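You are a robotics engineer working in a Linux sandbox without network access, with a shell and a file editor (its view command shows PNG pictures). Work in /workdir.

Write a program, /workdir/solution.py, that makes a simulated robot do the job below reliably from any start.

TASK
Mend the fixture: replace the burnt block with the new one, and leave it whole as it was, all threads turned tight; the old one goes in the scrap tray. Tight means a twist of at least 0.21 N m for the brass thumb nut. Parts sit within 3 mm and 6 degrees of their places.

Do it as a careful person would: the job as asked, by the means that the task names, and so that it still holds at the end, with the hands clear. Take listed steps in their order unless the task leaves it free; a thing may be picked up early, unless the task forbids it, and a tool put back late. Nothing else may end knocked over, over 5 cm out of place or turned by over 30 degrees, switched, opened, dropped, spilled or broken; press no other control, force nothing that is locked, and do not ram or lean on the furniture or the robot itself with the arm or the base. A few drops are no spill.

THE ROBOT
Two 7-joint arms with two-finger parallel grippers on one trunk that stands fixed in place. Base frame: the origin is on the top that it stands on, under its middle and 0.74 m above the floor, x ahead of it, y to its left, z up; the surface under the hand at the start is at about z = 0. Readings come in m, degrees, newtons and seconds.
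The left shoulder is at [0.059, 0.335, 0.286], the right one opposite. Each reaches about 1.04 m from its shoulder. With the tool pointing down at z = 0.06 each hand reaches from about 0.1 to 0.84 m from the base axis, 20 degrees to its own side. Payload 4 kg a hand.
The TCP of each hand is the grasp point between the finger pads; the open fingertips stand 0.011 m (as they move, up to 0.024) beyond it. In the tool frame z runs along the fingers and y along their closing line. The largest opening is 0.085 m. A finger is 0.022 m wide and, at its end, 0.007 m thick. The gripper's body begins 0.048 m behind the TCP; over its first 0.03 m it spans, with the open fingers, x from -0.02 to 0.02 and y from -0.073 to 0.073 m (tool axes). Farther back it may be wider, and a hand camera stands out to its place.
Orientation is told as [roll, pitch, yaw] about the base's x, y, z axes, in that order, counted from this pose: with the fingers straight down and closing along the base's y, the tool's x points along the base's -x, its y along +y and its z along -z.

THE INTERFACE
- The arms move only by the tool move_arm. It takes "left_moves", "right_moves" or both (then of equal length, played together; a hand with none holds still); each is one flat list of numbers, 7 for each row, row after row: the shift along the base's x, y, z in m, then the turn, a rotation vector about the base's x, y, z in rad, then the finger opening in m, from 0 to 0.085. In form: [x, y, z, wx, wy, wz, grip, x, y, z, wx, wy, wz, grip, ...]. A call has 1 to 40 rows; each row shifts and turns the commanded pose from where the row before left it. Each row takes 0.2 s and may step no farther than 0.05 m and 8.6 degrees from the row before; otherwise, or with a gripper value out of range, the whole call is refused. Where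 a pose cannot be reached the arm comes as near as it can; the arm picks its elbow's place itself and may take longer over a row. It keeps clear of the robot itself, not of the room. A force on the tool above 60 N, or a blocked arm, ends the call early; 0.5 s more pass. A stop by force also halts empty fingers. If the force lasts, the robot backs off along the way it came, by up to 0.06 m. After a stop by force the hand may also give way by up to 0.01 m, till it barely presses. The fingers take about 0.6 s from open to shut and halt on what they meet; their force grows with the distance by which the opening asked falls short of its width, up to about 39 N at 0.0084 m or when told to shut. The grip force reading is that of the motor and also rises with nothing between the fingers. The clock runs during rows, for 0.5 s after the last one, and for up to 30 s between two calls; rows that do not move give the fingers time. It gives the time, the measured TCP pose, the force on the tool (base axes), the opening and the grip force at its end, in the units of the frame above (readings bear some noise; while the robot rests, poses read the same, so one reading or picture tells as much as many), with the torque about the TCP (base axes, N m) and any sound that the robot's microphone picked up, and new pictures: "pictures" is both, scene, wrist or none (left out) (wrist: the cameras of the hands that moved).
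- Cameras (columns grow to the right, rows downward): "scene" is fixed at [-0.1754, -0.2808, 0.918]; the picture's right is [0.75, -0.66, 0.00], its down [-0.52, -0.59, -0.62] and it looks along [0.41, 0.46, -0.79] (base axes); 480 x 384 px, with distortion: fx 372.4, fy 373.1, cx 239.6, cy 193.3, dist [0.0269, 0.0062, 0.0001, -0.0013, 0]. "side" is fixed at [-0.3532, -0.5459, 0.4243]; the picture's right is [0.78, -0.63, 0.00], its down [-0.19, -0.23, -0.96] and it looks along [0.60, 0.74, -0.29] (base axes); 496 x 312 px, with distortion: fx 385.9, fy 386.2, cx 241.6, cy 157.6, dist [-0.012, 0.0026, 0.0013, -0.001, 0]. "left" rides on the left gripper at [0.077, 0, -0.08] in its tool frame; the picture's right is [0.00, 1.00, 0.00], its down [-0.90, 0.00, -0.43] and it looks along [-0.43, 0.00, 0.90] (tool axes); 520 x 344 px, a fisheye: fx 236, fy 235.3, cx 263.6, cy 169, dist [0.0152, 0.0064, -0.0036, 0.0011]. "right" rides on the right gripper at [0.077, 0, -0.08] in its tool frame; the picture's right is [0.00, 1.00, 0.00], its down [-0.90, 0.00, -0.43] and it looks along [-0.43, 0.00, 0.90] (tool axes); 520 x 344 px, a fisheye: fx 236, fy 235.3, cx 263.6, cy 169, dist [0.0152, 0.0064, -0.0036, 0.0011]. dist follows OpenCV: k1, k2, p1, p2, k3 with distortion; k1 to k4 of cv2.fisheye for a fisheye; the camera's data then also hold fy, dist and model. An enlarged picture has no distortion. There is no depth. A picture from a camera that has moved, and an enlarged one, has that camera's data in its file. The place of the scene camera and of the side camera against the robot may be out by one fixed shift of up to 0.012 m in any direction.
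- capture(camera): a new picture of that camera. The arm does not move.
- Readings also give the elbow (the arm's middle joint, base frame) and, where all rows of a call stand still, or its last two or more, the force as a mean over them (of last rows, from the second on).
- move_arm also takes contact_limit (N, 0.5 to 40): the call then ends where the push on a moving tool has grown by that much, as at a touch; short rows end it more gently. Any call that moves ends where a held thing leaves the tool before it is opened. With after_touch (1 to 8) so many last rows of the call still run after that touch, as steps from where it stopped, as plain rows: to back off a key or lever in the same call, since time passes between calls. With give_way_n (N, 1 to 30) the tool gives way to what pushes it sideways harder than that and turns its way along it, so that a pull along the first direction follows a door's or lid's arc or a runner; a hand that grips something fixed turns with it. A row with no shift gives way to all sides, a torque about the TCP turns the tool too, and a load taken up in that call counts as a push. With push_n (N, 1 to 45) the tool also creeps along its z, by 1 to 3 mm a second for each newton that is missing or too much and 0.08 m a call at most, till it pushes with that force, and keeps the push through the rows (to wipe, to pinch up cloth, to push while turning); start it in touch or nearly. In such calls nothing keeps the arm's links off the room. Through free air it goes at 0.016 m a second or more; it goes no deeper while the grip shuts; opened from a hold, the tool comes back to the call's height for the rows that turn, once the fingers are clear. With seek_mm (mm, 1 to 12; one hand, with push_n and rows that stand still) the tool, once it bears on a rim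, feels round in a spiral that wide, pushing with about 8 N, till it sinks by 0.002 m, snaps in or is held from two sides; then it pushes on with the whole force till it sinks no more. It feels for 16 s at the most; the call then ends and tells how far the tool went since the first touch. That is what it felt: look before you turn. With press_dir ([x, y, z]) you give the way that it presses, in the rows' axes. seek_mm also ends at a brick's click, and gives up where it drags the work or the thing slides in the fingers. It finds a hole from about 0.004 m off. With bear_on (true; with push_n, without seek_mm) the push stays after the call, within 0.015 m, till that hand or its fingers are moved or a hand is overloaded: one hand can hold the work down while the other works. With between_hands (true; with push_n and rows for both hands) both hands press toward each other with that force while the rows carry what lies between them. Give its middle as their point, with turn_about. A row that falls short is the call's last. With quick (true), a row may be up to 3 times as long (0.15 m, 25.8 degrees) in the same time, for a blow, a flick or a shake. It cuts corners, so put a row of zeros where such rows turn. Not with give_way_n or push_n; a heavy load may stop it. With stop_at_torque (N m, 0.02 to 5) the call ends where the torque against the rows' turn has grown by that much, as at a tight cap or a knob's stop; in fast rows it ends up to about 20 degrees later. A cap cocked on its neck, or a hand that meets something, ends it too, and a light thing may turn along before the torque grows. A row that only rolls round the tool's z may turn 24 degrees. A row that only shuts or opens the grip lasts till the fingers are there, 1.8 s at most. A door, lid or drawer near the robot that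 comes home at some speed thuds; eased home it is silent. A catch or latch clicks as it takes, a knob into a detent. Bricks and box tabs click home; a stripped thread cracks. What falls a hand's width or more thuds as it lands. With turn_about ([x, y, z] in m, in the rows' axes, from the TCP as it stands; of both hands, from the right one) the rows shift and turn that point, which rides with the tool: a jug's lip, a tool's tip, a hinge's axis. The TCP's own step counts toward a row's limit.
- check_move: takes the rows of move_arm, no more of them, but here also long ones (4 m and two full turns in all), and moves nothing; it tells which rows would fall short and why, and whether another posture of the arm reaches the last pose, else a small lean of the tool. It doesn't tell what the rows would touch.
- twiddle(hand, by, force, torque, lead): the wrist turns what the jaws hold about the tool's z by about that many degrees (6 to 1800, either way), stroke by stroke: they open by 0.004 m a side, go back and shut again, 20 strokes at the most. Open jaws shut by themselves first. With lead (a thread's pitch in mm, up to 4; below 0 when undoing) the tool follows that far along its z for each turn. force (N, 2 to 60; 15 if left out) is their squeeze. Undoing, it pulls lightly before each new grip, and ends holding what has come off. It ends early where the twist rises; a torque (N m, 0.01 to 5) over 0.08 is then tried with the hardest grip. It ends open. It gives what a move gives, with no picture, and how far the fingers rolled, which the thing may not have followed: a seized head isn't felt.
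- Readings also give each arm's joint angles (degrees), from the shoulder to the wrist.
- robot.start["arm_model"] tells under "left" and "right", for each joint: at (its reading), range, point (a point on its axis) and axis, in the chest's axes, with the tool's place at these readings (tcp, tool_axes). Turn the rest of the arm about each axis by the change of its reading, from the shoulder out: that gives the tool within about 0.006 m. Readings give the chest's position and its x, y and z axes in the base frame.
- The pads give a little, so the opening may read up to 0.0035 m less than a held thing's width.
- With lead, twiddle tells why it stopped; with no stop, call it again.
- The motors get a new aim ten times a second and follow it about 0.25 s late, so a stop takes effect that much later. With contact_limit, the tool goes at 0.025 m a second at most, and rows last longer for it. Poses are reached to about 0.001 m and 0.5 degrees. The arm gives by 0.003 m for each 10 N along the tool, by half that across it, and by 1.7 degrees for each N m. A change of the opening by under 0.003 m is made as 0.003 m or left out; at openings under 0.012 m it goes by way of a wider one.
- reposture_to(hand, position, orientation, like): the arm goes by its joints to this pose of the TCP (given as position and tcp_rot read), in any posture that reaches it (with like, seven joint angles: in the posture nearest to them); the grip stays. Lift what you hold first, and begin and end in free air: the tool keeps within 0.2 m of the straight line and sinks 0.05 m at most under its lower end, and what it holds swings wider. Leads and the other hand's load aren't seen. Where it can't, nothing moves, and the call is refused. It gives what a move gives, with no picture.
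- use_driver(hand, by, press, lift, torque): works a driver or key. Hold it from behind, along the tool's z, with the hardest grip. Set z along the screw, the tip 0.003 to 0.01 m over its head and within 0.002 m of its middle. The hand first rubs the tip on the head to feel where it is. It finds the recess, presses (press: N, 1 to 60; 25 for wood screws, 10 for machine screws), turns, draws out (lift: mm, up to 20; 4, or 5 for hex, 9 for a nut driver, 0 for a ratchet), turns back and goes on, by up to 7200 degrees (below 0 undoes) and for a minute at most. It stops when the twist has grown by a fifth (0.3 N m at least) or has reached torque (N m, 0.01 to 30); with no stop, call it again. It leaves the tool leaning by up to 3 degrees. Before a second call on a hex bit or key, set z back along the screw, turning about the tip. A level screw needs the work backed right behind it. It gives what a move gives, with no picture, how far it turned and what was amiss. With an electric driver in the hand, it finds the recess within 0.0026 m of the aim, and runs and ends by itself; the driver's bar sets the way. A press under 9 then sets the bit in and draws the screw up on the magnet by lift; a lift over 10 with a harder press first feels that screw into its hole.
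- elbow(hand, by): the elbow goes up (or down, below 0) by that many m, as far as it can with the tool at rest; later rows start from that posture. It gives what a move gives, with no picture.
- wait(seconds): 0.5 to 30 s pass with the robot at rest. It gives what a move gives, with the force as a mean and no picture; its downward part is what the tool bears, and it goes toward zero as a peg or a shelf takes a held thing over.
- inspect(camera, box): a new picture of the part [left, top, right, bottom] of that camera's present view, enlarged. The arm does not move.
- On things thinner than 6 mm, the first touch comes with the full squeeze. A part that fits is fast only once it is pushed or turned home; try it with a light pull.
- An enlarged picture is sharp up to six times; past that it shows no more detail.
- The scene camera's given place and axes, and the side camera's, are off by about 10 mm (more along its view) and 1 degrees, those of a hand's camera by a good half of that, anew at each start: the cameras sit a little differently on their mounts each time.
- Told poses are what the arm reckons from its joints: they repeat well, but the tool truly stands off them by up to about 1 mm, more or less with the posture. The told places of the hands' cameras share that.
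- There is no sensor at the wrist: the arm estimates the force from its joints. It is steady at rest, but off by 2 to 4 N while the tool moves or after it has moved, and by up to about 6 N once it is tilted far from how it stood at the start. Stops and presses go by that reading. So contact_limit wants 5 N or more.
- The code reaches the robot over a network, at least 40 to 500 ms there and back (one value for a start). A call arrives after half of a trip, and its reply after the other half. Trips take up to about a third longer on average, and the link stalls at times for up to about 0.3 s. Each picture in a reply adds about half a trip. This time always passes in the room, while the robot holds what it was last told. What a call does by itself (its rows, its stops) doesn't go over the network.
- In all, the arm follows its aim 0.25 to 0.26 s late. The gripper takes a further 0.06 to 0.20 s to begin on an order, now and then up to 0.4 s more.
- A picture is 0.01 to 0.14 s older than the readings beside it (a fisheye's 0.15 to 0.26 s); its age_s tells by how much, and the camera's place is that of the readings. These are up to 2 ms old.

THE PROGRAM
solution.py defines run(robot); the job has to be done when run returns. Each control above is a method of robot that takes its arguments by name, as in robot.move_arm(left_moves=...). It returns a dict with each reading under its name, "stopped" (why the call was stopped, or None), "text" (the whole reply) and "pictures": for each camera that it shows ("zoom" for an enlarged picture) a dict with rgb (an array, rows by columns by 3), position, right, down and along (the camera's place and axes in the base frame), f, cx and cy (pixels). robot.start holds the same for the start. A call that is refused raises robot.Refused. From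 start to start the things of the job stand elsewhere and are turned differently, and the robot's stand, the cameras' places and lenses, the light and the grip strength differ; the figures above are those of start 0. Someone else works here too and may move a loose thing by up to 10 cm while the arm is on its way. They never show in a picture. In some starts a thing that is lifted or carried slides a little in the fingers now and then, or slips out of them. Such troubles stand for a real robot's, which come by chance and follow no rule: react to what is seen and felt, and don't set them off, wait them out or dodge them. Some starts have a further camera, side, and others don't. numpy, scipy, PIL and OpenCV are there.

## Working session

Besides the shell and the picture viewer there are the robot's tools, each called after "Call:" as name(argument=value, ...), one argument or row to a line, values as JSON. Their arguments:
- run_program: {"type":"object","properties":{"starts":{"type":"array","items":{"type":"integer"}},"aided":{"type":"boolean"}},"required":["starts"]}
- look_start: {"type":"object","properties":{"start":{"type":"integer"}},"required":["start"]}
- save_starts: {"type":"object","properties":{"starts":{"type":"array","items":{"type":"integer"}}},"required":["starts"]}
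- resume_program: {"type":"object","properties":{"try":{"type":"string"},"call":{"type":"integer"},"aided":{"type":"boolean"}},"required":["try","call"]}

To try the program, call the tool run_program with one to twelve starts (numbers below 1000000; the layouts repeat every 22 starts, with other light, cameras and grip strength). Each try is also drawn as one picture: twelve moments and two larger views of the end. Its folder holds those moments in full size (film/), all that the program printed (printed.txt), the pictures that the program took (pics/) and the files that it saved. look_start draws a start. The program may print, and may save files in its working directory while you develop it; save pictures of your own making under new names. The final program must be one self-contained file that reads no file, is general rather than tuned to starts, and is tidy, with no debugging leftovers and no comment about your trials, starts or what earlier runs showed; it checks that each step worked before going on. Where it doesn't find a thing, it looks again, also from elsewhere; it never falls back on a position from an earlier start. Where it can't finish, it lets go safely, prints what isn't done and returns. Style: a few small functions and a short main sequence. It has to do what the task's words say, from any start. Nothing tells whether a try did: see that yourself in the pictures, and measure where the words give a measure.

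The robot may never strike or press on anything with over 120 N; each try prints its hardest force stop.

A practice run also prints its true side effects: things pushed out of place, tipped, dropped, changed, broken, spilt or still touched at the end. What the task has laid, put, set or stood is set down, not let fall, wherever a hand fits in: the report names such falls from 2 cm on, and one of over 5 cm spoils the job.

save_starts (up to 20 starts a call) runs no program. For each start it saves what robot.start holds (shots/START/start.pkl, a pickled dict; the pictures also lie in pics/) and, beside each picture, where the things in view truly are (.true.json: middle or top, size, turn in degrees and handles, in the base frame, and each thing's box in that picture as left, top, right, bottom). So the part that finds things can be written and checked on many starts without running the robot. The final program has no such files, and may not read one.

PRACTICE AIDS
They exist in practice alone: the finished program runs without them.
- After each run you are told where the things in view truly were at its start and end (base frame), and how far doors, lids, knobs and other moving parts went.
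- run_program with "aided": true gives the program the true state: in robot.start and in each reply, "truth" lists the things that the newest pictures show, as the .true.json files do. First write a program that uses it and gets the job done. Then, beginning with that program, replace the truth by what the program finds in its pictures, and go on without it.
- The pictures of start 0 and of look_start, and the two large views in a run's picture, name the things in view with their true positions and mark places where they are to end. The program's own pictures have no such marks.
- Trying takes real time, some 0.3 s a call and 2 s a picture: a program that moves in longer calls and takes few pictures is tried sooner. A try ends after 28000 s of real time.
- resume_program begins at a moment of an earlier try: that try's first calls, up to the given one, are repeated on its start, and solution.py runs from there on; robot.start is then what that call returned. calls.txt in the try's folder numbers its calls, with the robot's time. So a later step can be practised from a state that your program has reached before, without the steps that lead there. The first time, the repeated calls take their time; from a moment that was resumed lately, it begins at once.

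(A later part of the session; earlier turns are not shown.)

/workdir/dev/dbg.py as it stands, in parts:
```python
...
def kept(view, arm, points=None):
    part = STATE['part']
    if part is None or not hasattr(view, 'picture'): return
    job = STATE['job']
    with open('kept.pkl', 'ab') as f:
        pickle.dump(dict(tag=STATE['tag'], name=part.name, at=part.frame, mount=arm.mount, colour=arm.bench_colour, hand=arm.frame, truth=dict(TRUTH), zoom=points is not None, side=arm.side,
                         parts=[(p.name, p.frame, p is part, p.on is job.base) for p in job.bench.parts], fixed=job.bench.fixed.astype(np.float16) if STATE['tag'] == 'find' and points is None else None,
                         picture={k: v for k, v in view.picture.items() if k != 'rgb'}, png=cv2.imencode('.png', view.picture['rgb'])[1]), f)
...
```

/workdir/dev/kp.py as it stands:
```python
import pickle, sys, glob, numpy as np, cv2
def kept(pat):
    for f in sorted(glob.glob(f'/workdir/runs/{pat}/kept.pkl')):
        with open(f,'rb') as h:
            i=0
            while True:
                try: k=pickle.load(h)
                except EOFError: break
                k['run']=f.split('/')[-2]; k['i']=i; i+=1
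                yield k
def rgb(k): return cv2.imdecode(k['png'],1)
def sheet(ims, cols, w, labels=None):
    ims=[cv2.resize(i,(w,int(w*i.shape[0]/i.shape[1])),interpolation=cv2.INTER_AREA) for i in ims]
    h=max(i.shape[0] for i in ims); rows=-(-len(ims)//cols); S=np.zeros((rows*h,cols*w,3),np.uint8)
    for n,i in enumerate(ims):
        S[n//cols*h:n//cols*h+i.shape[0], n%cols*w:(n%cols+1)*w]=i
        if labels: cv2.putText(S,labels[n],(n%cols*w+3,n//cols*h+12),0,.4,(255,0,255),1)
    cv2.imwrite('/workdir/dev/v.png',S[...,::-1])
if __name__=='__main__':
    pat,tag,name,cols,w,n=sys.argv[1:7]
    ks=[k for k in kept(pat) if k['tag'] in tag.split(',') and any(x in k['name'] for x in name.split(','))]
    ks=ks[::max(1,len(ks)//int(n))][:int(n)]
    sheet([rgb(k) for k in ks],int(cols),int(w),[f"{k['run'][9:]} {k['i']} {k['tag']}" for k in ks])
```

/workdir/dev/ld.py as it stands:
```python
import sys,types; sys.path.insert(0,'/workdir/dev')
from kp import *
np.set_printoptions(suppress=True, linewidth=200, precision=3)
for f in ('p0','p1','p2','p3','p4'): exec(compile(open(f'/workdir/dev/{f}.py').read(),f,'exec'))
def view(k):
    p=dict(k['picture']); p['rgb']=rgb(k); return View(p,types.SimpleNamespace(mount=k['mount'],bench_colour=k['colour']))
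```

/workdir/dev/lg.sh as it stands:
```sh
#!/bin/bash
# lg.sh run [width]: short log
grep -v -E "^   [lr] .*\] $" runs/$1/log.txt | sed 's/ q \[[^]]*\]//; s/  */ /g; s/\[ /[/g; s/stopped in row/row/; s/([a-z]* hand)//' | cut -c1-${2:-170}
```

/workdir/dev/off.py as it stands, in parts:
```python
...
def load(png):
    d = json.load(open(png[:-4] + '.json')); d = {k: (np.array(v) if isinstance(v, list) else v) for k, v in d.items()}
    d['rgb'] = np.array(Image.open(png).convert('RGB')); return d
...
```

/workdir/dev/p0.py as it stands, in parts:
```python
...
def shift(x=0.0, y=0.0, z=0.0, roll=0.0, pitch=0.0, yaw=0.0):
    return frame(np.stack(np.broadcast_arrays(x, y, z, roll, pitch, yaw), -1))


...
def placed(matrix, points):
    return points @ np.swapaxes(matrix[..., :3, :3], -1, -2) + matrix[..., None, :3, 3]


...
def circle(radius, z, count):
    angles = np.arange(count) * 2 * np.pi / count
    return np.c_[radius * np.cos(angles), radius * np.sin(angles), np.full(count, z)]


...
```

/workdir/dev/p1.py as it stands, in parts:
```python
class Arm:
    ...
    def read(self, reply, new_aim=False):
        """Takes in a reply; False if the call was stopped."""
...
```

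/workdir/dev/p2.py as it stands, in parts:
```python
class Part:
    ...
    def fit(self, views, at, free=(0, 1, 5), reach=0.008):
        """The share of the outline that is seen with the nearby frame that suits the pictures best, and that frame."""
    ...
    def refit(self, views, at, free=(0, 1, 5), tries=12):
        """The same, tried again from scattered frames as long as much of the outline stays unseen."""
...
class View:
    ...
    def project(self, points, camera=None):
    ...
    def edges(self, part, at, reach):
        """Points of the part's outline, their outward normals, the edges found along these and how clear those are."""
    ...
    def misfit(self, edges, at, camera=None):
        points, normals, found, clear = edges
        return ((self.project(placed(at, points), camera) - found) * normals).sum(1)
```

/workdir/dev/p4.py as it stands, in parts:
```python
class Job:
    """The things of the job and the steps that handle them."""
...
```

Call:
run_program(
  starts=[1,3,4,5,6,7,10,12],
  aided=true,
)

```text
start 1: the program ran to its end; ended at 493 s after 290 calls; force stops 0; side effects: none; picture: runs/024_start1/film.png
truly, at the start (base frame, m): fixture base middle [0.212, -0.045, 0.071], turned -87.0 degrees; new block middle [0.022, -0.139, 0.015], turned 172.0 degrees; blue nest plate middle [0.212, -0.045, 0.083], turned -87.0 degrees; black spacer middle [0.208, 0.03, 0.1], turned -87.0 degrees; black spacer middle [0.217, -0.12, 0.1], turned -87.0 degrees; press bar middle [0.212, -0.045, 0.112], turned -87.0 degrees; brass thumb nut middle [0.208, 0.03, 0.133], turned -87.0 degrees; brass thumb nut middle [0.217, -0.12, 0.133], turned -87.0 degrees; burnt block middle [0.212, -0.045, 0.067], turned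 -87.0 degrees; scrap tray top [0.235, -0.31, 0.004], turned -90.0 degrees; third left small parts cabinet drawer middle [0.565, -0.055, 0.412], slid to 0.0 (shut 0.0, open 0.125); bottom left small parts cabinet drawer middle [0.565, -0.055, 0.339], slid to 0.0 (shut 0.0, open 0.125); second left small parts cabinet drawer middle [0.565, -0.055, 0.485], slid to 0.0 (shut 0.0, open 0.125); bottom right small parts cabinet drawer middle [0.565, -0.346, 0.339], slid to 0.0 (shut 0.0, open 0.125); third right small parts cabinet drawer middle [0.565, -0.346, 0.412], slid to 0.0 (shut 0.0, open 0.125); second right small parts cabinet drawer middle [0.565, -0.346, 0.485], slid to 0.0 (shut 0.0, open 0.125)
truly, at the end (base frame, m): fixture base middle [0.212, -0.045, 0.071], turned -87.0 degrees; new block middle [0.031, -0.085, 0.015], turned 173.0 degrees; blue nest plate middle [0.212, -0.045, 0.083], turned -87.0 degrees; black spacer middle [0.208, 0.03, 0.1], turned -87.0 degrees; black spacer middle [0.217, -0.12, 0.1], turned -87.0 degrees; press bar middle [0.212, -0.045, 0.112], turned -87.0 degrees; brass thumb nut middle [0.208, 0.03, 0.133], turned -87.0 degrees; brass thumb nut middle [0.217, -0.12, 0.133], turned -87.0 degrees; burnt block middle [0.212, -0.045, 0.067], turned -87.0 degrees; scrap tray top [0.235, -0.31, 0.004], turned -90.0 degrees; top right small parts cabinet drawer middle [0.565, -0.346, 0.558], slid to 0.0 (shut 0.0, open 0.125); top third small parts cabinet drawer middle [0.565, -0.249, 0.558], slid to 0.0 (shut 0.0, open 0.125); second right small parts cabinet drawer middle [0.565, -0.346, 0.485], slid to 0.0 (shut 0.0, open 0.125); second third small parts cabinet drawer middle [0.565, -0.249, 0.485], slid to 0.0 (shut 0.0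, open 0.125); top second small parts cabinet drawer middle [0.565, -0.152, 0.558], slid to 0.0 (shut 0.0, open 0.125); second second small parts cabinet drawer middle [0.565, -0.152, 0.485], slid to 0.0 (shut 0.0, open 0.125)
truly, parts that move: third left small parts cabinet drawer slides from 0 (shut) to 125 (open) mm: 0 at the start, 0 to 0 on the way, 0 at the end; bottom left small parts cabinet drawer slides from 0 (shut) to 125 (open) mm: 0 at the start, 0 to 0 on the way, 0 at the end; second left small parts cabinet drawer slides from 0 (shut) to 125 (open) mm: 0 at the start, 0 to 0 on the way, 0 at the end; bottom right small parts cabinet drawer slides from 0 (shut) to 125 (open) mm: 0 at the start, 0 to 0 on the way, 0 at the end; third right small parts cabinet drawer slides from 0 (shut) to 125 (open) mm: 0 at the start, 0 to 0 on the way, 0 at the end; second right small parts cabinet drawer slides from 0 (shut) to 125 (open) mm: 0 at the start, 0 to 0 on the way, 0 at the end; bottom third small parts cabinet drawer slides from 0 (shut) to 125 (open) mm: 0 at the start, 0 to 0 on the way, 0 at the end; third third small parts cabinet drawer slides from 0 (shut) to 125 (open) mm: 0 at the start, 0 to 0 on the way, 0 at the end
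The fixture is not mended: stop
t 493.1 troubles ['there is no clear way', 'there is no clear way', 'there is no clear way', 'there is no clear way', 'there is no clear way', 'there is no clear way', 'there is no clear way', 'there is no clear way']

start 3: the program ran to its end; ended at 1730 s after 703 calls; force stops 0; side effects: none; picture: runs/024_start3/film.png
truly, at the start (base frame, m): fixture base middle [0.186, 0.592, 0.071], turned -98.0 degrees; new block middle [0.068, 0.136, 0.015], turned -179.0 degrees; blue nest plate middle [0.186, 0.592, 0.083], turned -98.0 degrees; black spacer middle [0.197, 0.667, 0.1], turned -98.0 degrees; black spacer middle [0.175, 0.518, 0.1], turned -98.0 degrees; press bar middle [0.186, 0.592, 0.112], turned -98.0 degrees; brass thumb nut middle [0.197, 0.667, 0.133], turned -98.0 degrees; brass thumb nut middle [0.175, 0.518, 0.133], turned -98.0 degrees; burnt block middle [0.186, 0.592, 0.067], turned -98.0 degrees; scrap tray top [0.235, 0.19, 0.004], turned -90.0 degrees; bottom right small parts cabinet drawer middle [0.565, 0.154, 0.339], slid to 0.0 (shut 0.0, open 0.125); third right small parts cabinet drawer middle [0.565, 0.154, 0.412], slid to 0.0 (shut 0.0, open 0.125); bottom third small parts cabinet drawer middle [0.565, 0.251, 0.339], slid to 0.0 (shut 0.0, open 0.125); second right small parts cabinet drawer middle [0.565, 0.154, 0.485], slid to 0.0 (shut 0.0, open 0.125); third third small parts cabinet drawer middle [0.565, 0.251, 0.412], slid to 0.0 (shut 0.0, open 0.125); top right small parts cabinet drawer middle [0.565, 0.154, 0.558], slid to 0.0 (shut 0.0, open 0.125)
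truly, at the end (base frame, m): fixture base middle [0.186, 0.592, 0.071], turned -98.0 degrees; new block middle [0.186, 0.592, 0.067], turned -98.0 degrees; blue nest plate middle [0.186, 0.593, 0.083], turned -98.0 degrees; black spacer middle [0.283, 0.597, 0.009], turned 48.0 degrees; black spacer middle [0.175, 0.519, 0.1], turned -87.0 degrees; press bar middle [0.216, 0.81, 0.013], turned -30.0 degrees; brass thumb nut middle [0.096, 0.765, 0.008], turned -155.0 degrees; brass thumb nut middle [0.306, 0.525, 0.008], turned -178.0 degrees; burnt block middle [0.265, 0.482, 0.015], turned -119.0 degrees; scrap tray top [0.235, 0.19, 0.004], turned -90.0 degrees; leaflet middle [0.439, 0.521, 0.133], turned -76.0 degrees; bottom left small parts cabinet drawer middle [0.565, 0.445, 0.339], slid to 0.0 (shut 0.0, open 0.125); third left small parts cabinet drawer middle [0.565, 0.445, 0.412], slid to 0.0 (shut 0.0, open 0.125); bottom second small parts cabinet drawer middle [0.565, 0.348, 0.339], slid to 0.0 (shut 0.0, open 0.125); second left small parts cabinet drawer middle [0.565, 0.445, 0.485], slid to 0.0 (shut 0.0, open 0.125); third second small parts cabinet drawer middle [0.565, 0.348, 0.412], slid to 0.0 (shut 0.0, open 0.125)
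truly, parts that move: bottom right small parts cabinet drawer slides from 0 (shut) to 125 (open) mm: 0 at the start, 0 to 0 on the way, 0 at the end; third right small parts cabinet drawer slides from 0 (shut) to 125 (open) mm: 0 at the start, 0 to 0 on the way, 0 at the end; bottom third small parts cabinet drawer slides from 0 (shut) to 125 (open) mm: 0 at the start, 0 to 0 on the way, 0 at the end; second right small parts cabinet drawer slides from 0 (shut) to 125 (open) mm: 0 at the start, 0 to 0 on the way, 0 at the end; third third small parts cabinet drawer slides from 0 (shut) to 125 (open) mm: 0 at the start, 0 to 0 on the way, 0 at the end; top right small parts cabinet drawer slides from 0 (shut) to 125 (open) mm: 0 at the start, 0 to 0 on the way, 0 at the end; second second small parts cabinet drawer slides from 0 (shut) to 125 (open) mm: 0 at the start, 0 to 0 on the way, 0 at the end; third second small parts cabinet drawer slides from 0 (shut) to 125 (open) mm: 0 at the start, 0 to 0 on the way, 0 at the end
solution.py:928: UserWarning: Gimbal lock detected. Setting third angle to zero since it is not possible to uniquely determine all angles.
  wrap_method(Bench, 'search', after=lambda out, bench, views, part, *a: log('search', show(part, out[1]), round(float(out[0]), 2)))
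solution.py:927: UserWarning: Gimbal lock detected. Setting third angle to zero since it is not possible to uniquely determine all angles.
  wrap_method(Part, 'refit', lambda *a, **k: STATE.update(tag='refit'), lambda out, part, views, at, *a, **k: log('refit', STATE['tag'], len(views), *a[1:], show(part, out[1]), 'by', ((out[1] - at)[:3, 3] * 1000).round(1), 'seen', round(out[0], 2)))
The fixture is not mended: stop
t 1729.5 troubles ['the new block is not where it was', 'the arm was stopped on its way', 'the spacer is not where it was', 'the arm was stopped on its way', 'the arm was stopped on its way', 'the burnt block is not to be seen', 'the burnt block is not to be seen', 'there is no way to move the burnt block']

start 4: the program ran to its end; ended at 354 s after 127 calls; force stops 0; side effects: none; picture: runs/024_start4/film.png
truly, at the start (base frame, m): fixture base middle [0.201, 0.577, 0.071], turned -125.0 degrees; new block middle [0.038, 0.203, 0.015], turned 77.0 degrees; blue nest plate middle [0.201, 0.577, 0.083], turned -125.0 degrees; black spacer middle [0.244, 0.638, 0.1], turned -125.0 degrees; black spacer middle [0.158, 0.516, 0.1], turned -125.0 degrees; press bar middle [0.201, 0.577, 0.112], turned -125.0 degrees; brass thumb nut middle [0.244, 0.638, 0.133], turned -125.0 degrees; brass thumb nut middle [0.158, 0.516, 0.133], turned -125.0 degrees; burnt block middle [0.201, 0.577, 0.067], turned -125.0 degrees; scrap tray top [0.224, 0.304, 0.004], turned -86.0 degrees; third right small parts cabinet drawer middle [0.565, 0.154, 0.412], slid to 0.0 (shut 0.0, open 0.125); bottom right small parts cabinet drawer middle [0.565, 0.154, 0.339], slid to 0.0 (shut 0.0, open 0.125); second right small parts cabinet drawer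 middle [0.565, 0.154, 0.485], slid to 0.0 (shut 0.0, open 0.125); third third small parts cabinet drawer middle [0.565, 0.251, 0.412], slid to 0.0 (shut 0.0, open 0.125); bottom third small parts cabinet drawer middle [0.565, 0.251, 0.339], slid to 0.0 (shut 0.0, open 0.125); top right small parts cabinet drawer middle [0.565, 0.154, 0.558], slid to 0.0 (shut 0.0, open 0.125)
truly, at the end (base frame, m): fixture base middle [0.201, 0.577, 0.071], turned -125.0 degrees; new block middle [0.038, 0.203, 0.015], turned 77.0 degrees; blue nest plate middle [0.201, 0.577, 0.083], turned -125.0 degrees; black spacer middle [0.244, 0.638, 0.1], turned -125.0 degrees; black spacer middle [0.158, 0.516, 0.1], turned -125.0 degrees; press bar middle [0.201, 0.577, 0.112], turned -125.0 degrees; brass thumb nut middle [0.244, 0.638, 0.133], turned -125.0 degrees; brass thumb nut middle [0.158, 0.516, 0.133], turned -125.0 degrees; burnt block middle [0.201, 0.577, 0.067], turned -125.0 degrees; scrap tray top [0.224, 0.304, 0.004], turned -86.0 degrees; top second small parts cabinet drawer middle [0.565, 0.348, 0.558], slid to 0.0 (shut 0.0, open 0.125); scrap tray middle [0.224, 0.304, 0.015], turned -86.0 degrees; top third small parts cabinet drawer middle [0.565, 0.251, 0.558], slid to 0.0 (shut 0.0, open 0.125); top left small parts cabinet drawer middle [0.565, 0.445, 0.558], slid to 0.0 (shut 0.0, open 0.125); second second small parts cabinet drawer middle [0.565, 0.348, 0.485], slid to 0.0 (shut 0.0, open 0.125); yellow flat plug middle [0.133, -0.068, 0.005], turned -90.0 degrees
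truly, parts that move: third right small parts cabinet drawer slides from 0 (shut) to 125 (open) mm: 0 at the start, 0 to 0 on the way, 0 at the end; bottom right small parts cabinet drawer slides from 0 (shut) to 125 (open) mm: 0 at the start, 0 to 0 on the way, 0 at the end; second right small parts cabinet drawer slides from 0 (shut) to 125 (open) mm: 0 at the start, 0 to 0 on the way, 0 at the end; third third small parts cabinet drawer slides from 0 (shut) to 125 (open) mm: 0 at the start, 0 to 0 on the way, 0 at the end; bottom third small parts cabinet drawer slides from 0 (shut) to 125 (open) mm: 0 at the start, 0 to 0 on the way, 0 at the end; top right small parts cabinet drawer slides from 0 (shut) to 125 (open) mm: 0 at the start, 0 to 0 on the way, 0 at the end; second second small parts cabinet drawer slides from 0 (shut) to 125 (open) mm: 0 at the start, 0 to 0 on the way, 0 at the end; third second small parts cabinet drawer slides from 0 (shut) to 125 (open) mm: 0 at the start, 0 to 0 on the way, 0 at the end
solution.py:928: UserWarning: Gimbal lock detected. Setting third angle to zero since it is not possible to uniquely determine all angles.
  wrap_method(Bench, 'search', after=lambda out, bench, views, part, *a: log('search', show(part, out[1]), round(float(out[0]), 2)))
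solution.py:927: UserWarning: Gimbal lock detected. Setting third angle to zero since it is not possible to uniquely determine all angles.
  wrap_method(Part, 'refit', lambda *a, **k: STATE.update(tag='refit'), lambda out, part, views, at, *a, **k: log('refit', STATE['tag'], len(views), *a[1:], show(part, out[1]), 'by', ((out[1] - at)[:3, 3] * 1000).round(1), 'seen', round(out[0], 2)))
CRASH error("OpenCV(4.12.0) /io/opencv/modules/imgproc/src/imgwarp.cpp:1703: error: (-215:Assertion failed) !_map1.empty() in function 'remap'\n") [('fit', 248), ('edges', 310), ('sample', 295)]
t 354.3 troubles ['the new block is not where it was', 'there is no way to move the new block', 'there is no way to move the new block', 'there is no way to move the new block', 'the new block is not where it was', 'there is no way to move the new block', 'there is no way to move the new block']

start 5: the program ran to its end; ended at 300 s after 111 calls; force stops 0; side effects: none; picture: runs/024_start5/film.png
truly, at the start (base frame, m): fixture base middle [0.243, 0.041, 0.071], turned -105.0 degrees; new block middle [0.022, -0.127, 0.015], turned 79.0 degrees; blue nest plate middle [0.243, 0.041, 0.083], turned -105.0 degrees; black spacer middle [0.262, 0.113, 0.1], turned -105.0 degrees; black spacer middle [0.223, -0.031, 0.1], turned -105.0 degrees; press bar middle [0.243, 0.041, 0.112], turned -105.0 degrees; brass thumb nut middle [0.262, 0.113, 0.133], turned -105.0 degrees; brass thumb nut middle [0.223, -0.031, 0.133], turned -105.0 degrees; burnt block middle [0.243, 0.041, 0.067], turned -105.0 degrees; scrap tray top [0.235, -0.21, 0.004], turned -90.0 degrees; third right small parts cabinet drawer middle [0.565, -0.246, 0.412], slid to 0.0 (shut 0.0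, open 0.125); third third small parts cabinet drawer middle [0.565, -0.149, 0.412], slid to 0.0 (shut 0.0, open 0.125); bottom right small parts cabinet drawer middle [0.565, -0.246, 0.339], slid to 0.0 (shut 0.0, open 0.125); second right small parts cabinet drawer middle [0.565, -0.246, 0.485], slid to 0.0 (shut 0.0, open 0.125); bottom third small parts cabinet drawer middle [0.565, -0.149, 0.339], slid to 0.0 (shut 0.0, open 0.125); second third small parts cabinet drawer middle [0.565, -0.149, 0.485], slid to 0.0 (shut 0.0, open 0.125)
truly, at the end (base frame, m): fixture base middle [0.243, 0.041, 0.071], turned -105.0 degrees; new block middle [0.022, -0.127, 0.015], turned 79.0 degrees; blue nest plate middle [0.243, 0.041, 0.083], turned -105.0 degrees; black spacer middle [0.262, 0.113, 0.1], turned -105.0 degrees; black spacer middle [0.223, -0.031, 0.1], turned -105.0 degrees; press bar middle [0.243, 0.041, 0.112], turned -105.0 degrees; brass thumb nut middle [0.262, 0.113, 0.133], turned -105.0 degrees; brass thumb nut middle [0.223, -0.031, 0.133], turned -105.0 degrees; burnt block middle [0.243, 0.041, 0.067], turned -105.0 degrees; scrap tray top [0.235, -0.21, 0.004], turned -90.0 degrees; top right small parts cabinet drawer middle [0.565, -0.246, 0.558], slid to 0.0 (shut 0.0, open 0.125); scrap tray middle [0.235, -0.21, 0.015], turned -90.0 degrees; second right small parts cabinet drawer middle [0.565, -0.246, 0.485], slid to 0.0 (shut 0.0, open 0.125); top third small parts cabinet drawer middle [0.565, -0.149, 0.558], slid to 0.0 (shut 0.0, open 0.125); second third small parts cabinet drawer middle [0.565, -0.149, 0.485], slid to 0.0 (shut 0.0, open 0.125); third right small parts cabinet drawer middle [0.565, -0.246, 0.412], slid to 0.0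 (shut 0.0, open 0.125)
truly, parts that move: third right small parts cabinet drawer slides from 0 (shut) to 125 (open) mm: 0 at the start, 0 to 0 on the way, 0 at the end; third third small parts cabinet drawer slides from 0 (shut) to 125 (open) mm: 0 at the start, 0 to 0 on the way, 0 at the end; bottom right small parts cabinet drawer slides from 0 (shut) to 125 (open) mm: 0 at the start, 0 to 0 on the way, 0 at the end; second right small parts cabinet drawer slides from 0 (shut) to 125 (open) mm: 0 at the start, 0 to 0 on the way, 0 at the end; bottom third small parts cabinet drawer slides from 0 (shut) to 125 (open) mm: 0 at the start, 0 to 0 on the way, 0 at the end; second third small parts cabinet drawer slides from 0 (shut) to 125 (open) mm: 0 at the start, 0 to 0 on the way, 0 at the end; second second small parts cabinet drawer slides from 0 (shut) to 125 (open) mm: 0 at the start, 0 to 0 on the way, 0 at the end; second left small parts cabinet drawer slides from 0 (shut) to 125 (open) mm: 0 at the start, 0 to 0 on the way, 0 at the end
solution.py:928: UserWarning: Gimbal lock detected. Setting third angle to zero since it is not possible to uniquely determine all angles.
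  wrap_method(Bench, 'search', after=lambda out, bench, views, part, *a: log('search', show(part, out[1]), round(float(out[0]), 2)))
solution.py:927: UserWarning: Gimbal lock detected. Setting third angle to zero since it is not possible to uniquely determine all angles.
  wrap_method(Part, 'refit', lambda *a, **k: STATE.update(tag='refit'), lambda out, part, views, at, *a, **k: log('refit', STATE['tag'], len(views), *a[1:], show(part, out[1]), 'by', ((out[1] - at)[:3, 3] * 1000).round(1), 'seen', round(out[0], 2)))
CRASH error("OpenCV(4.12.0) /io/opencv/modules/imgproc/src/imgwarp.cpp:1703: error: (-215:Assertion failed) !_map1.empty() in function 'remap'\n") [('fit', 248), ('edges', 310), ('sample', 295)]
t 299.6 troubles ['the new block is not where it was', 'there is no way to move the new block', 'there is no way to move the new block', 'there is no way to move the new block', 'there is no way to move the new block', 'there is no way to move the new block']

start 6: the program ran to its end; ended at 1256 s after 568 calls; force stops 0; side effects: none; picture: runs/024_start6/film.png
truly, at the start (base frame, m): fixture base middle [0.187, 0.057, 0.071], turned -93.0 degrees; new block middle [-0.038, -0.107, 0.015], turned 103.0 degrees; blue nest plate middle [0.187, 0.057, 0.083], turned -93.0 degrees; black spacer middle [0.191, 0.131, 0.1], turned -93.0 degrees; black spacer middle [0.183, -0.018, 0.1], turned -93.0 degrees; press bar middle [0.187, 0.057, 0.112], turned -93.0 degrees; brass thumb nut middle [0.191, 0.131, 0.133], turned -93.0 degrees; brass thumb nut middle [0.183, -0.018, 0.133], turned -93.0 degrees; burnt block middle [0.187, 0.057, 0.067], turned -93.0 degrees; scrap tray top [0.146, -0.187, 0.004], turned -94.0 degrees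; bottom second small parts cabinet drawer middle [0.515, -0.101, 0.339], slid to 0.0 (shut 0.0, open 0.125); third second small parts cabinet drawer middle [0.515, -0.101, 0.412], slid to 0.0 (shut 0.0, open 0.125); bottom third small parts cabinet drawer middle [0.515, -0.198, 0.339], slid to 0.0 (shut 0.0, open 0.125); third third small parts cabinet drawer middle [0.515, -0.198, 0.412], slid to 0.0 (shut 0.0, open 0.125); second second small parts cabinet drawer middle [0.515, -0.101, 0.485], slid to 0.0 (shut 0.0, open 0.125); second third small parts cabinet drawer middle [0.515, -0.198, 0.485], slid to 0.0 (shut 0.0, open 0.125)
truly, at the end (base frame, m): fixture base middle [0.187, 0.056, 0.071], turned -93.0 degrees; new block middle [0.005, -0.18, 0.015], turned -120.0 degrees; blue nest plate middle [0.187, 0.056, 0.083], turned -93.0 degrees; black spacer middle [0.298, 0.035, 0.009], turned 163.0 degrees; black spacer middle [0.183, -0.018, 0.1], turned -93.0 degrees; press bar middle [0.291, -0.315, 0.013], turned -150.0 degrees; brass thumb nut middle [0.065, 0.089, 0.008], turned 159.0 degrees; brass thumb nut middle [0.052, -0.107, 0.013], turned 45.0 degrees; burnt block middle [0.187, 0.056, 0.067], turned -93.0 degrees; scrap tray top [0.146, -0.188, 0.004], turned -94.0 degrees; leaflet middle [0.427, 0.038, 0.133], turned -82.0 degrees; top right small parts cabinet drawer middle [0.515, -0.295, 0.558], slid to 0.0 (shut 0.0, open 0.125); bottom left small parts cabinet drawer middle [0.515, -0.004, 0.339], slid to 0.0 (shut 0.0, open 0.125); top third small parts cabinet drawer middle [0.515, -0.198, 0.558], slid to 0.0 (shut 0.0, open 0.125); second right small parts cabinet drawer middle [0.515, -0.295, 0.485], slid to 0.0 (shut 0.0, open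 0.125); bottom second small parts cabinet drawer middle [0.515, -0.101, 0.339], slid to 0.0 (shut 0.0, open 0.125)
truly, parts that move: bottom second small parts cabinet drawer slides from 0 (shut) to 125 (open) mm: 0 at the start, 0 to 0 on the way, 0 at the end; third second small parts cabinet drawer slides from 0 (shut) to 125 (open) mm: 0 at the start, 0 to 0 on the way, 0 at the end; bottom third small parts cabinet drawer slides from 0 (shut) to 125 (open) mm: 0 at the start, 0 to 0 on the way, 0 at the end; third third small parts cabinet drawer slides from 0 (shut) to 125 (open) mm: 0 at the start, 0 to 0 on the way, 0 at the end; second second small parts cabinet drawer slides from 0 (shut) to 125 (open) mm: 0 at the start, 0 to 0 on the way, 0 at the end; second third small parts cabinet drawer slides from 0 (shut) to 125 (open) mm: 0 at the start, 0 to 0 on the way, 0 at the end; second right small parts cabinet drawer slides from 0 (shut) to 125 (open) mm: 0 at the start, 0 to 0 on the way, 0 at the end; third right small parts cabinet drawer slides from 0 (shut) to 125 (open) mm: 0 at the start, 0 to 0 on the way, 0 at the end
The fixture is not mended: stop
t 1256.2 troubles ['the arm was stopped on its way', 'the arm was stopped on its way', 'the arm was stopped on its way', 'there is no way to move the spacer', 'there is no way to move the spacer', 'there is no way to move the spacer', 'there is no way to move the spacer', 'there is no clear way']

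start 7: the program ran to its end; ended at 1235 s after 529 calls; force stops 0; side effects: none; picture: runs/024_start7/film.png
truly, at the start (base frame, m): fixture base middle [0.255, 0.046, 0.071], turned -89.0 degrees; new block middle [-0.006, -0.158, 0.015], turned 99.0 degrees; blue nest plate middle [0.255, 0.046, 0.083], turned -89.0 degrees; black spacer middle [0.254, 0.121, 0.1], turned -89.0 degrees; black spacer middle [0.257, -0.029, 0.1], turned -89.0 degrees; press bar middle [0.255, 0.046, 0.112], turned -89.0 degrees; brass thumb nut middle [0.254, 0.121, 0.133], turned -89.0 degrees; brass thumb nut middle [0.257, -0.029, 0.133], turned -89.0 degrees; burnt block middle [0.255, 0.046, 0.067], turned -89.0 degrees; scrap tray top [0.235, -0.31, 0.004], turned -90.0 degrees; bottom third small parts cabinet drawer middle [0.565, -0.249, 0.339], slid to 0.0 (shut 0.0, open 0.125); bottom second small parts cabinet drawer middle [0.565, -0.152, 0.339], slid to 0.0 (shut 0.0, open 0.125); third third small parts cabinet drawer middle [0.565, -0.249, 0.412], slid to 0.0 (shut 0.0, open 0.125); third second small parts cabinet drawer middle [0.565, -0.152, 0.412], slid to 0.0 (shut 0.0, open 0.125); bottom right small parts cabinet drawer middle [0.565, -0.346, 0.339], slid to 0.0 (shut 0.0, open 0.125); bottom left small parts cabinet drawer middle [0.565, -0.055, 0.339], slid to 0.0 (shut 0.0, open 0.125)
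truly, at the end (base frame, m): fixture base middle [0.255, 0.046, 0.071], turned -89.0 degrees; new block middle [0.255, 0.046, 0.067], turned 91.0 degrees; blue nest plate middle [0.131, 0.005, 0.006], turned 97.0 degrees; black spacer middle [0.065, -0.028, 0.009], turned 131.0 degrees; black spacer middle [0.2, -0.105, 0.015], turned -113.0 degrees; press bar middle [0.29, -0.136, 0.013], turned -150.0 degrees; brass thumb nut middle [0.079, -0.197, 0.008], turned -179.0 degrees; brass thumb nut middle [0.14, -0.196, 0.008], turned 179.0 degrees; burnt block middle [0.234, -0.296, 0.019], turned -120.0 degrees; scrap tray top [0.235, -0.31, 0.004], turned -90.0 degrees; top right small parts cabinet drawer middle [0.565, -0.346, 0.558], slid to 0.0 (shut 0.0, open 0.125); top third small parts cabinet drawer middle [0.565, -0.249, 0.558], slid to 0.0 (shut 0.0, open 0.125); second right small parts cabinet drawer middle [0.565, -0.346, 0.485], slid to 0.0 (shut 0.0, open 0.125); second third small parts cabinet drawer middle [0.565, -0.249, 0.485], slid to 0.0 (shut 0.0, open 0.125); top second small parts cabinet drawer middle [0.565, -0.152, 0.558], slid to 0.0 (shut 0.0, open 0.125); leaflet middle [0.492, 0.05, 0.133], turned -91.0 degrees
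truly, parts that move: bottom third small parts cabinet drawer slides from 0 (shut) to 125 (open) mm: 0 at the start, 0 to 0 on the way, 0 at the end; bottom second small parts cabinet drawer slides from 0 (shut) to 125 (open) mm: 0 at the start, 0 to 0 on the way, 0 at the end; third third small parts cabinet drawer slides from 0 (shut) to 125 (open) mm: 0 at the start, 0 to 0 on the way, 0 at the end; third second small parts cabinet drawer slides from 0 (shut) to 125 (open) mm: 0 at the start, 0 to 0 on the way, 0 at the end; bottom right small parts cabinet drawer slides from 0 (shut) to 125 (open) mm: 0 at the start, 0 to 0 on the way, 0 at the end; bottom left small parts cabinet drawer slides from 0 (shut) to 125 (open) mm: 0 at the start, 0 to 0 on the way, 0 at the end; second right small parts cabinet drawer slides from 0 (shut) to 125 (open) mm: 0 at the start, 0 to 0 on the way, 0 at the end; third right small parts cabinet drawer slides from 0 (shut) to 125 (open) mm: 0 at the start, 0 to 0 on the way, 0 at the end
The fixture is not mended: stop
t 1234.9 troubles ['the arm was stopped on its way', 'the spacer is not to be seen', 'the spacer is not to be seen', 'the spacer is not to be seen', 'the spacer is not to be seen', 'the spacer is not to be seen', 'the spacer is not to be seen', 'the arm was stopped on its way']

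start 10: the program ran to its end; ended at 671 s after 214 calls; force stops 0; side effects: fx press on the floor; picture: runs/024_start10/film.png
truly, at the start (base frame, m): fixture base middle [0.202, -0.086, 0.071], turned 107.0 degrees; new block middle [-0.012, -0.132, 0.015], turned 168.0 degrees; blue nest plate middle [0.202, -0.086, 0.083], turned 107.0 degrees; black spacer middle [0.225, -0.158, 0.1], turned 107.0 degrees; black spacer middle [0.18, -0.014, 0.1], turned 107.0 degrees; press bar middle [0.202, -0.086, 0.112], turned 107.0 degrees; brass thumb nut middle [0.225, -0.158, 0.133], turned 107.0 degrees; brass thumb nut middle [0.18, -0.014, 0.133], turned 107.0 degrees; burnt block middle [0.202, -0.086, 0.067], turned 107.0 degrees; scrap tray top [0.015, 0.16, 0.004], turned 90.0 degrees
truly, at the end (base frame, m): fixture base middle [0.202, -0.086, 0.071], turned 107.0 degrees; new block middle [-0.012, -0.132, 0.015], turned 168.0 degrees; blue nest plate middle [0.202, -0.086, 0.083], turned 107.0 degrees; black spacer middle [0.224, -0.158, 0.1], turned 107.0 degrees; black spacer middle [0.18, -0.014, 0.1], turned 150.0 degrees; press bar middle [0.747, -0.019, -0.727], turned 34.0 degrees; brass thumb nut middle [0.11, -0.165, 0.008], turned 47.0 degrees; brass thumb nut middle [0.095, -0.09, 0.008], turned 156.0 degrees; burnt block middle [0.202, -0.086, 0.067], turned 107.0 degrees; scrap tray top [0.015, 0.16, 0.004], turned 90.0 degrees; scrap tray middle [0.015, 0.16, 0.015], turned 90.0 degrees; yellow lead middle [0.208, 0.439, 0.002]; yellow flat plug middle [0.117, 0.418, 0.005], turned 90.0 degrees; yellow barrel plug middle [0.117, 0.458, 0.006], turned 90.0 degrees
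truly, parts that move: bottom left small parts cabinet drawer slides from 0 (shut) to 125 (open) mm: 0 at the start, 0 to 0 on the way, 0 at the end; bottom second small parts cabinet drawer slides from 0 (shut) to 125 (open) mm: 0 at the start, 0 to 0 on the way, 0 at the end
CRASH error("OpenCV(4.12.0) /io/opencv/modules/imgproc/src/imgwarp.cpp:1703: error: (-215:Assertion failed) !_map1.empty() in function 'remap'\n") [('fit', 248), ('edges', 310), ('sample', 295)]
t 670.5 troubles ['the arm was stopped on its way', 'the thumb nut is not where it was', 'the arm was stopped on its way', 'the arm was stopped on its way', 'the press bar is not to be seen', 'the press bar is not to be seen']

start 12: the program ran to its end; ended at 1335 s after 411 calls; force stops 0; side effects: none; picture: runs/024_start12/film.png
truly, at the start (base frame, m): fixture base middle [0.196, 0.114, 0.071], turned -101.0 degrees; new block middle [0.011, -0.134, 0.015], turned 63.0 degrees; blue nest plate middle [0.196, 0.114, 0.083], turned -101.0 degrees; black spacer middle [0.21, 0.188, 0.1], turned -101.0 degrees; black spacer middle [0.182, 0.04, 0.1], turned -101.0 degrees; press bar middle [0.196, 0.114, 0.112], turned -101.0 degrees; brass thumb nut middle [0.21, 0.188, 0.133], turned -101.0 degrees; brass thumb nut middle [0.182, 0.04, 0.133], turned -101.0 degrees; burnt block middle [0.196, 0.114, 0.067], turned -101.0 degrees; scrap tray top [0.185, -0.16, 0.004], turned -90.0 degrees; bottom second small parts cabinet drawer middle [0.515, -0.002, 0.339], slid to 0.0 (shut 0.0, open 0.125); bottom left small parts cabinet drawer middle [0.515, 0.095, 0.339], slid to 0.0 (shut 0.0, open 0.125); third second small parts cabinet drawer middle [0.515, -0.002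, 0.412], slid to 0.0 (shut 0.0, open 0.125); bottom third small parts cabinet drawer middle [0.515, -0.099, 0.339], slid to 0.0 (shut 0.0, open 0.125); third left small parts cabinet drawer middle [0.515, 0.095, 0.412], slid to 0.0 (shut 0.0, open 0.125); third third small parts cabinet drawer middle [0.515, -0.099, 0.412], slid to 0.0 (shut 0.0, open 0.125)
truly, at the end (base frame, m): fixture base middle [0.196, 0.114, 0.071], turned -101.0 degrees; new block middle [0.011, -0.134, 0.015], turned 63.0 degrees; blue nest plate middle [0.196, 0.114, 0.083], turned -101.0 degrees; black spacer middle [0.21, 0.187, 0.1], turned -109.0 degrees; black spacer middle [0.183, 0.04, 0.1], turned -100.0 degrees; press bar middle [0.139, 0.265, 0.013], turned -162.0 degrees; brass thumb nut middle [0.275, 0.345, 0.008], turned -158.0 degrees; brass thumb nut middle [0.291, 0.0, 0.008], turned -180.0 degrees; burnt block middle [0.196, 0.114, 0.067], turned -101.0 degrees; scrap tray top [0.185, -0.16, 0.004], turned -90.0 degrees; leaflet middle [0.421, 0.101, 0.133], turned -88.0 degrees; top left small parts cabinet drawer middle [0.515, 0.095, 0.558], slid to 0.0 (shut 0.0, open 0.125); second left small parts cabinet drawer middle [0.515, 0.095, 0.485], slid to 0.0 (shut 0.0, open 0.125); bottom left small parts cabinet drawer middle [0.515, 0.095, 0.339], slid to 0.0 (shut 0.0, open 0.125); third left small parts cabinet drawer middle [0.515, 0.095, 0.412], slid to 0.0 (shut 0.0, open 0.125); top second small parts cabinet drawer middle [0.515, -0.002, 0.558], slid to 0.0 (shut 0.0, open 0.125)
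truly, parts that move: bottom second small parts cabinet drawer slides from 0 (shut) to 125 (open) mm: 0 at the start, 0 to 0 on the way, 0 at the end; bottom left small parts cabinet drawer slides from 0 (shut) to 125 (open) mm: 0 at the start, 0 to 0 on the way, 0 at the end; third second small parts cabinet drawer slides from 0 (shut) to 125 (open) mm: 0 at the start, 0 to 0 on the way, 0 at the end; bottom third small parts cabinet drawer slides from 0 (shut) to 125 (open) mm: 0 at the start, 0 to 0 on the way, 0 at the end; third left small parts cabinet drawer slides from 0 (shut) to 125 (open) mm: 0 at the start, 0 to 0 on the way, 0 at the end; third third small parts cabinet drawer slides from 0 (shut) to 125 (open) mm: 0 at the start, 0 to 0 on the way, 0 at the end; second right small parts cabinet drawer slides from 0 (shut) to 125 (open) mm: 0 at the start, 0 to 0 on the way, 0 at the end; third right small parts cabinet drawer slides from 0 (shut) to 125 (open) mm: 0 at the start, 0 to 0 on the way, 0 at the end
solution.py:928: UserWarning: Gimbal lock detected. Setting third angle to zero since it is not possible to uniquely determine all angles.
  wrap_method(Bench, 'search', after=lambda out, bench, views, part, *a: log('search', show(part, out[1]), round(float(out[0]), 2)))
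solution.py:927: UserWarning: Gimbal lock detected. Setting third angle to zero since it is not possible to uniquely determine all angles.
  wrap_method(Part, 'refit', lambda *a, **k: STATE.update(tag='refit'), lambda out, part, views, at, *a, **k: log('refit', STATE['tag'], len(views), *a[1:], show(part, out[1]), 'by', ((out[1] - at)[:3, 3] * 1000).round(1), 'seen', round(out[0], 2)))
CRASH ValueError('attempt to get argmax of an empty sequence') [('refit', 259), ('fit', 248), ('edges', 315)]
t 1334.4 troubles ['the new block is not where it was', 'the new block is not where it was', 'the new block is not where it was', 'there is no way to move the new block', 'there is no way to move the new block', 'the new block is not where it was', 'there is no way to move the new block', 'the new block is not where it was']
```

```bash
cd /workdir; grep -H "^OUT" runs/024_*/log.txt | sed 's/runs.024_start//; s/.log.txt:OUT//; s/  */ /g; s/there is //g; s/the  *//g' | cut -c1-210; echo; dev/lg.sh 024_start5 130 | grep -v "^search" | sed -n '4,14p'; dev/lg.sh 024_start1 130 | sed -n '3,14p'
```

```text
1 FAIL new block off 80 | None | ['no clear way', 'no clear way', 'no clear way', 'no clear way', 'no clear way']
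1 FAIL thumb nut off 31 | None | ['no clear way', 'no clear way', 'no clear way', 'no clear way', 'no clear way']
1 FAIL thumb nut off 40 | None | ['no clear way', 'no clear way', 'no clear way', 'no clear way', 'no clear way']
1 FAIL thumb nut off 31 | None | ['no clear way', 'no clear way', 'no clear way', 'no clear way', 'no clear way']
1 FAIL thumb nut off 40 | None | ['no clear way', 'no clear way', 'no clear way', 'no clear way', 'no clear way']
1 FAIL press bar off 38 | None | ['no clear way', 'no clear way', 'no clear way', 'no clear way', 'no clear way']
1 FAIL spacer off 33 | None | ['no way to move ', 'no clear way', 'no clear way', 'no clear way', 'no clear way']
1 FAIL spacer off 34 | None | ['no way to move ', 'no clear way', 'no clear way', 'no clear way', 'no clear way']
1 FAIL nest plate off 37 | None | ['no clear way', 'no clear way', 'no clear way', 'no clear way', 'no clear way']
1 FAIL burnt block back 32 | None | ['no way to move ', 'no clear way', 'no clear way', 'no clear way', 'no clear way']
1 FAIL new block back 36 | None | ['no clear way', 'no clear way', 'no clear way', 'no clear way', 'no clear way']
10 ok thumb nut off drop 123 | [ 118 -166 8] lean 0 e [-0.1 -0.5 0. ] tilt 0 | ['is not where it was', 'arm was stopped on i']
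12 FAIL new block off 580 | [ 10 -136 17] lean 5 e [ 1.1 2.2 -2.3] yaw -0.6 tilt 0 | ['is not where it was', 'is not where it was', 'is not where it was', 'no way to move ', 'no way to move ']
12 ok thumb nut off drop 73 | [291 345 8] lean 0 e [0.4 0.6 0. ] tilt 0 | []
3 ok new block off 89 | [ 64 128 15] lean 0 e [4.2 7.9 0. ] yaw -0.2 tilt 0 | ['is not where it was']
3 ok spacer off drop 112 | [275 611 15] lean 0 e [-1. -0.3 0. ] tilt 0 | ['is not where it was']
3 ok spacer off drop 78 | [296 586 15] lean 0 e [-1.3 -0.4 0. ] tilt 0 | []
3 FAIL burnt block back drop 452 | [266 482 15] lean 0 e [-1.2 0.5 0. ] yaw -0.4 tilt 0 | ['is not to be seen', 'is not to be seen', 'no way to move ', 'is not to be seen', 'is not to be seen']
3 ok spacer back drop 84 | [208 589 100] lean 0 e [-0.5 -0.4 0. ] tilt 0 | []
3 FAIL spacer back drop 371 | [284 598 10] lean 90 e [-0.8 -0.6 -1. ] tilt 90 | ['arm was stopped on i', 'no way to move ', 'no way to move ', 'no way to move ', 'no way to move ']
6 FAIL thumb nut off drop 359 | [ 80 -99 13] lean 90 e [0.2 0.6 0. ] tilt 90 | []
6 ok press bar off drop 88 | [ 266 -252 13] lean 0 e [14.4 12.6 -0. ] yaw 0.3 tilt 0 | []
6 FAIL spacer off drop 201 | [297 35 10] lean 90 e [ 0.6 0.4 -1. ] tilt 90 | ['no way to move ', 'no way to move ', 'no way to move ', 'no way to move ', 'no clear way']
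6 FAIL spacer off 40 | None | ['no clear way', 'no clear way', 'no clear way', 'no clear way', 'no clear way']
6 FAIL nest plate off 36 | None | ['no clear way', 'no clear way', 'no clear way', 'no clear way', 'no clear way']
6 FAIL burnt block back 35 | None | ['no way to move ', 'no clear way', 'no clear way', 'no clear way', 'no clear way']
6 FAIL new block back 37 | None | ['no clear way', 'no clear way', 'no clear way', 'no clear way', 'no clear way']
7 FAIL spacer off drop 378 | None | ['is not to be seen', 'is not to be seen', 'is not to be seen', 'is not to be seen', 'is not to be seen']
7 FAIL nest plate back drop 336 | [131 5 6] lean 0 e [ 0.4 -0.3 0. ] yaw -0.2 tilt 0 | ['no way to move ', 'no way to move ', 'no way to move ', 'no way to move ', 'no way to move ']

== bring new block 58.8
plan 1490 left from [0.02 -0.12 0.03 0. 0. 1.5 ] to [0.32 0.29 0.03 0. 0. -2.88]
refit locate 1 new block [23 -128 15] lean 0 e [-0.6 0.8 0. ] yaw -0.4 tilt 0 by [5.1 -7.8 0. ] seen 0.51
TROUBLE the new block is not where it was | new block [18 -120 15] lean 0 e [4.5 -7. 0. ] yaw -6.9 tilt 0
== bring new block 85.8
== find new block 85.8
fit find 3 new block [207 8 95] lean 0 e [-184.9 -135.2 -80.4] yaw 3.2 tilt 0 by [-35.3 -32.2 28.4] seen 0.0
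refit find 3 new block [23 -128 15] lean 0 e [-0.8 1. 0. ] yaw -0.2 tilt 0 by [0.3 -0.5 0. ] seen 0.46
refit find 3 new block [23 -129 15] lean 180 e [-0.8 1.6 0. ] yaw -0.3 tilt 0 by [0.3 -1.1 0. ] seen 0.65
refit find 3 new block [9 -142 36] lean 90 e [13.1 14.7 -21. ] yaw 79.0 tilt 0 by [-10.6 -14.7 0. ] seen 0.25
fit find 3 new block [242 40 67] lean 0 e [-220.2 -167.3 -52. ] yaw 3.7 tilt 0 by [0. 0. 0.] seen 0.0
search fixture base [205 -55 71] lean 0 e [7. 10. 0.] yaw 1.3 tilt 0 0.48
search fixture base [213 -47 71] lean 0 e [-0.5 2.5 0. ] yaw 1.3 tilt 0 0.47
search new block [10 -155 15] lean 0 e [12. 16. 0.] yaw -8.0 tilt 0 0.86
search new block [18 -142 15] lean 0 e [4.5 3.5 0. ] yaw 0.1 tilt 0 0.72
main right
calib fixture base [212 -46 71] lean 0 e [-0. 1. 0.] yaw 0.0 tilt 0 [-5.5 0.7 4.7 1.2 -3.3 6.1]
kept [(0.052, array([0.18, 0.13, 0. ])), (0.0355, array([0.05, 0.15, 0.03])), (0.04, array([0.32, 0.26, 0.01]))]
== bring new block 62.0
plan 1600 left from [0.01 -0.16 0.03 0. 0. 0. ] to [0.29 0.26 0.03 0. 0. 1.31]
refit locate 1 new block [27 -135 15] lean 0 e [-4.9 -4.2 0. ] yaw 0.0 tilt 0 by [16.9 20.2 0. ] seen 0.98
refit locate 1 new block [37 -85 15] lean 0 e [-4.9 -3.3 0. ] yaw -0.1 tilt 0 by [10. 50.1 0. ] seen 0.42
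 l 30 94.4 [36.4 -88.5 33.9] [-0.1 0. -7. ] F [-0.1 -1.5 3.5] T 0.12 o 66.7 0.1 left hand out of reach, approached as far as the a
```

```bash
cd /workdir; cat >> dev/ld.py <<'E'
JOBPARTS=None
def parts():
    r=types.SimpleNamespace(start=pickle.load(open('/workdir/shots/0/start.pkl','rb'))); j=Job(r)
    return {p.name:p for p in [j.tray,j.base,j.new,*j.riders]}
PART=parts()
NAMES = {'nest plate': 'blue nest plate', 'spacer': 'black spacer', 'thumb nut': 'brass thumb nut'}
RISE = {'fixture base': 0.019, 'new block': 0.003, 'burnt block': 0.003, 'nest plate': 0.002, 'press bar': -0.013, 'thumb nut': -0.0027}
def drawn(v,part,at,cls=False):
    im=(np.dstack([v.classes[part.colour].clip(0,1)*255]*3) if cls else v.picture['rgb']).astype(np.uint8).copy(); e=v.edges(part,at,0.001); m=abs(v.misfit(e,at))<0.0007
    for p,c,g in zip(v.project(placed(at,e[0])),e[3],m): cv2.circle(im,tuple(int(x) for x in p),3,(0,255,0) if c>.6 and g else (255,0,0) if c>.6 else (0,128,255),-1)
    return im
E
python3 - <<'E'
exec(open('dev/ld.py').read())
ims=[]
for run in ('024_start5','024_start4','024_start12'):
    k=[k for k in kept(run) if k['tag']=='locate'][0]; v=view(k); p=PART['new block']; s,at=p.refit([v],k['at']); ims+=[drawn(v,p,at),drawn(v,p,at,1)]
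sheet(ims,6,230)
E
```

```text
(no output)
```

View /workdir/dev/v.png

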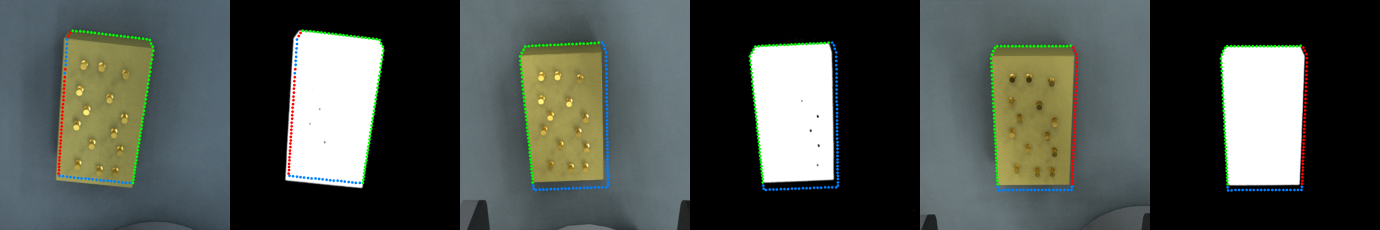

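```bash
cd /workdir; awk '/FORCED thumb/{f=1} f' runs/024_start6/log.txt | grep -E "^(plan|FOUND|refit put|TROUBLE)" | sed 's/  */ /g; s/\[ /[/g' | head -16 | cut -c1-140; echo; grep -B3 -m1 "no clear way" runs/024_start6/log.txt | cut -c1-170; grep -B4 "FORCED press" runs/024_start10/log.txt | grep -E "^(plan|FORCED|   l)" | cut -c1-90; grep "^plan" runs/024_start10/log.txt | tail -1; python3 - <<'E'
exec(open('dev/ld.py').read())
ims=[]
p=PART['burnt block']
for k in [k for k in kept('024_start3') if k['tag']=='find' and k['name']=='burnt block' and k['zoom']][:3]:
    v=view(k); t=k['truth']['burnt block'][0]; s,at=p.fit([v],shift(*t['centre'][:2],0.012,yaw=np.radians(t['yaw']))); ims+=[drawn(v,p,at),drawn(v,p,at,1)]; print(round(s,2))
sheet(ims,6,230)
E
```

```text
TROUBLE the arm was stopped on its way | thumb nut [88 -94 95] lean 0 e [-8. -4. -82.5] tilt 90
FOUND thumb nut [80 -99 13] lean 90 e [0.2 0.6 0. ] tilt 90
plan 1600 none
plan 1600 none
plan 1600 left from [0.08 -0.1 0.03 0. -0.26 2.03] to [0.05 -0.11 0.03 0. -0.26 2.36]
refit put 1 thumb nut [52 -108 13] lean 90 e [0.9 0.2 0. ] tilt 90 by [0.2 -1.3 0. ] seen 1.0
plan 1600 none
plan 1600 none
plan 1600 left from [0.05 -0.11 0.03 0. -0.26 2.35] to [0.05 -0.11 0.03 0. -0.26 2.36]
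refit put 1 thumb nut [52 -107 13] lean 90 e [0.2 0.1 0. ] tilt 90 by [-0.1 -0.2 0. ] seen 1.0
plan 1600 none
plan 1600 none
plan 1600 left from [0.05 -0.11 0.03 0. -0.26 2.36] to [0.05 -0.11 0.03 0. -0.26 2.36]
refit put 1 thumb nut [52 -108 13] lean 90 e [0.2 -0.4 0. ] tilt 90 by [-0.1 -0.7 0. ] seen 1.0
plan 1600 none
plan 1600 none

   l 458 1087.7 [300.9  37.9 220.2] [   0.4    0.2 -136.5] F [-0.1  0.6 -0.5] T -0.14 o 85.3 0.1 q [ 68  15  22 107  -6  59 -87] 
== bring spacer 1087.7
== find spacer 1087.7
TROUBLE there is no clear way | spacer [297  35  10] lean 90 e [ 0.6  0.5 -1. ] tilt 90
   l 169 544.1 [202.9 -86.3 130. ] [ -0.2   0.1 107.1] F [-1.   0.4  0.6] T 0.1 o 36.0 39.
   l 170 547.0 [203.  -86.  183.8] [ -0.2   0.1 107.1] F [ 0.5  0.2 -4.1] T -0.13 o 36.0 3
   l 171 550.0 [201.1 -15.3 195.1] [  0.    0.3 130.6] F [ 0.3 -1.3 -1.1] T 0.06 o 48.7 0.
   l 172 551.4 [201.3 -15.2 195.3] [ -0.1   0.2 130.6] F [ 1.1 -1.  -0.9] T 0.06 o 26.7 0.
FORCED press bar [ 0.201 -0.015  0.195]
plan 2 left from [ 0.2  -0.09  0.13  0.    0.    1.87] to [0.2  0.09 0.03 0.   0.   2.88]
0.43
0.4
0.57
```

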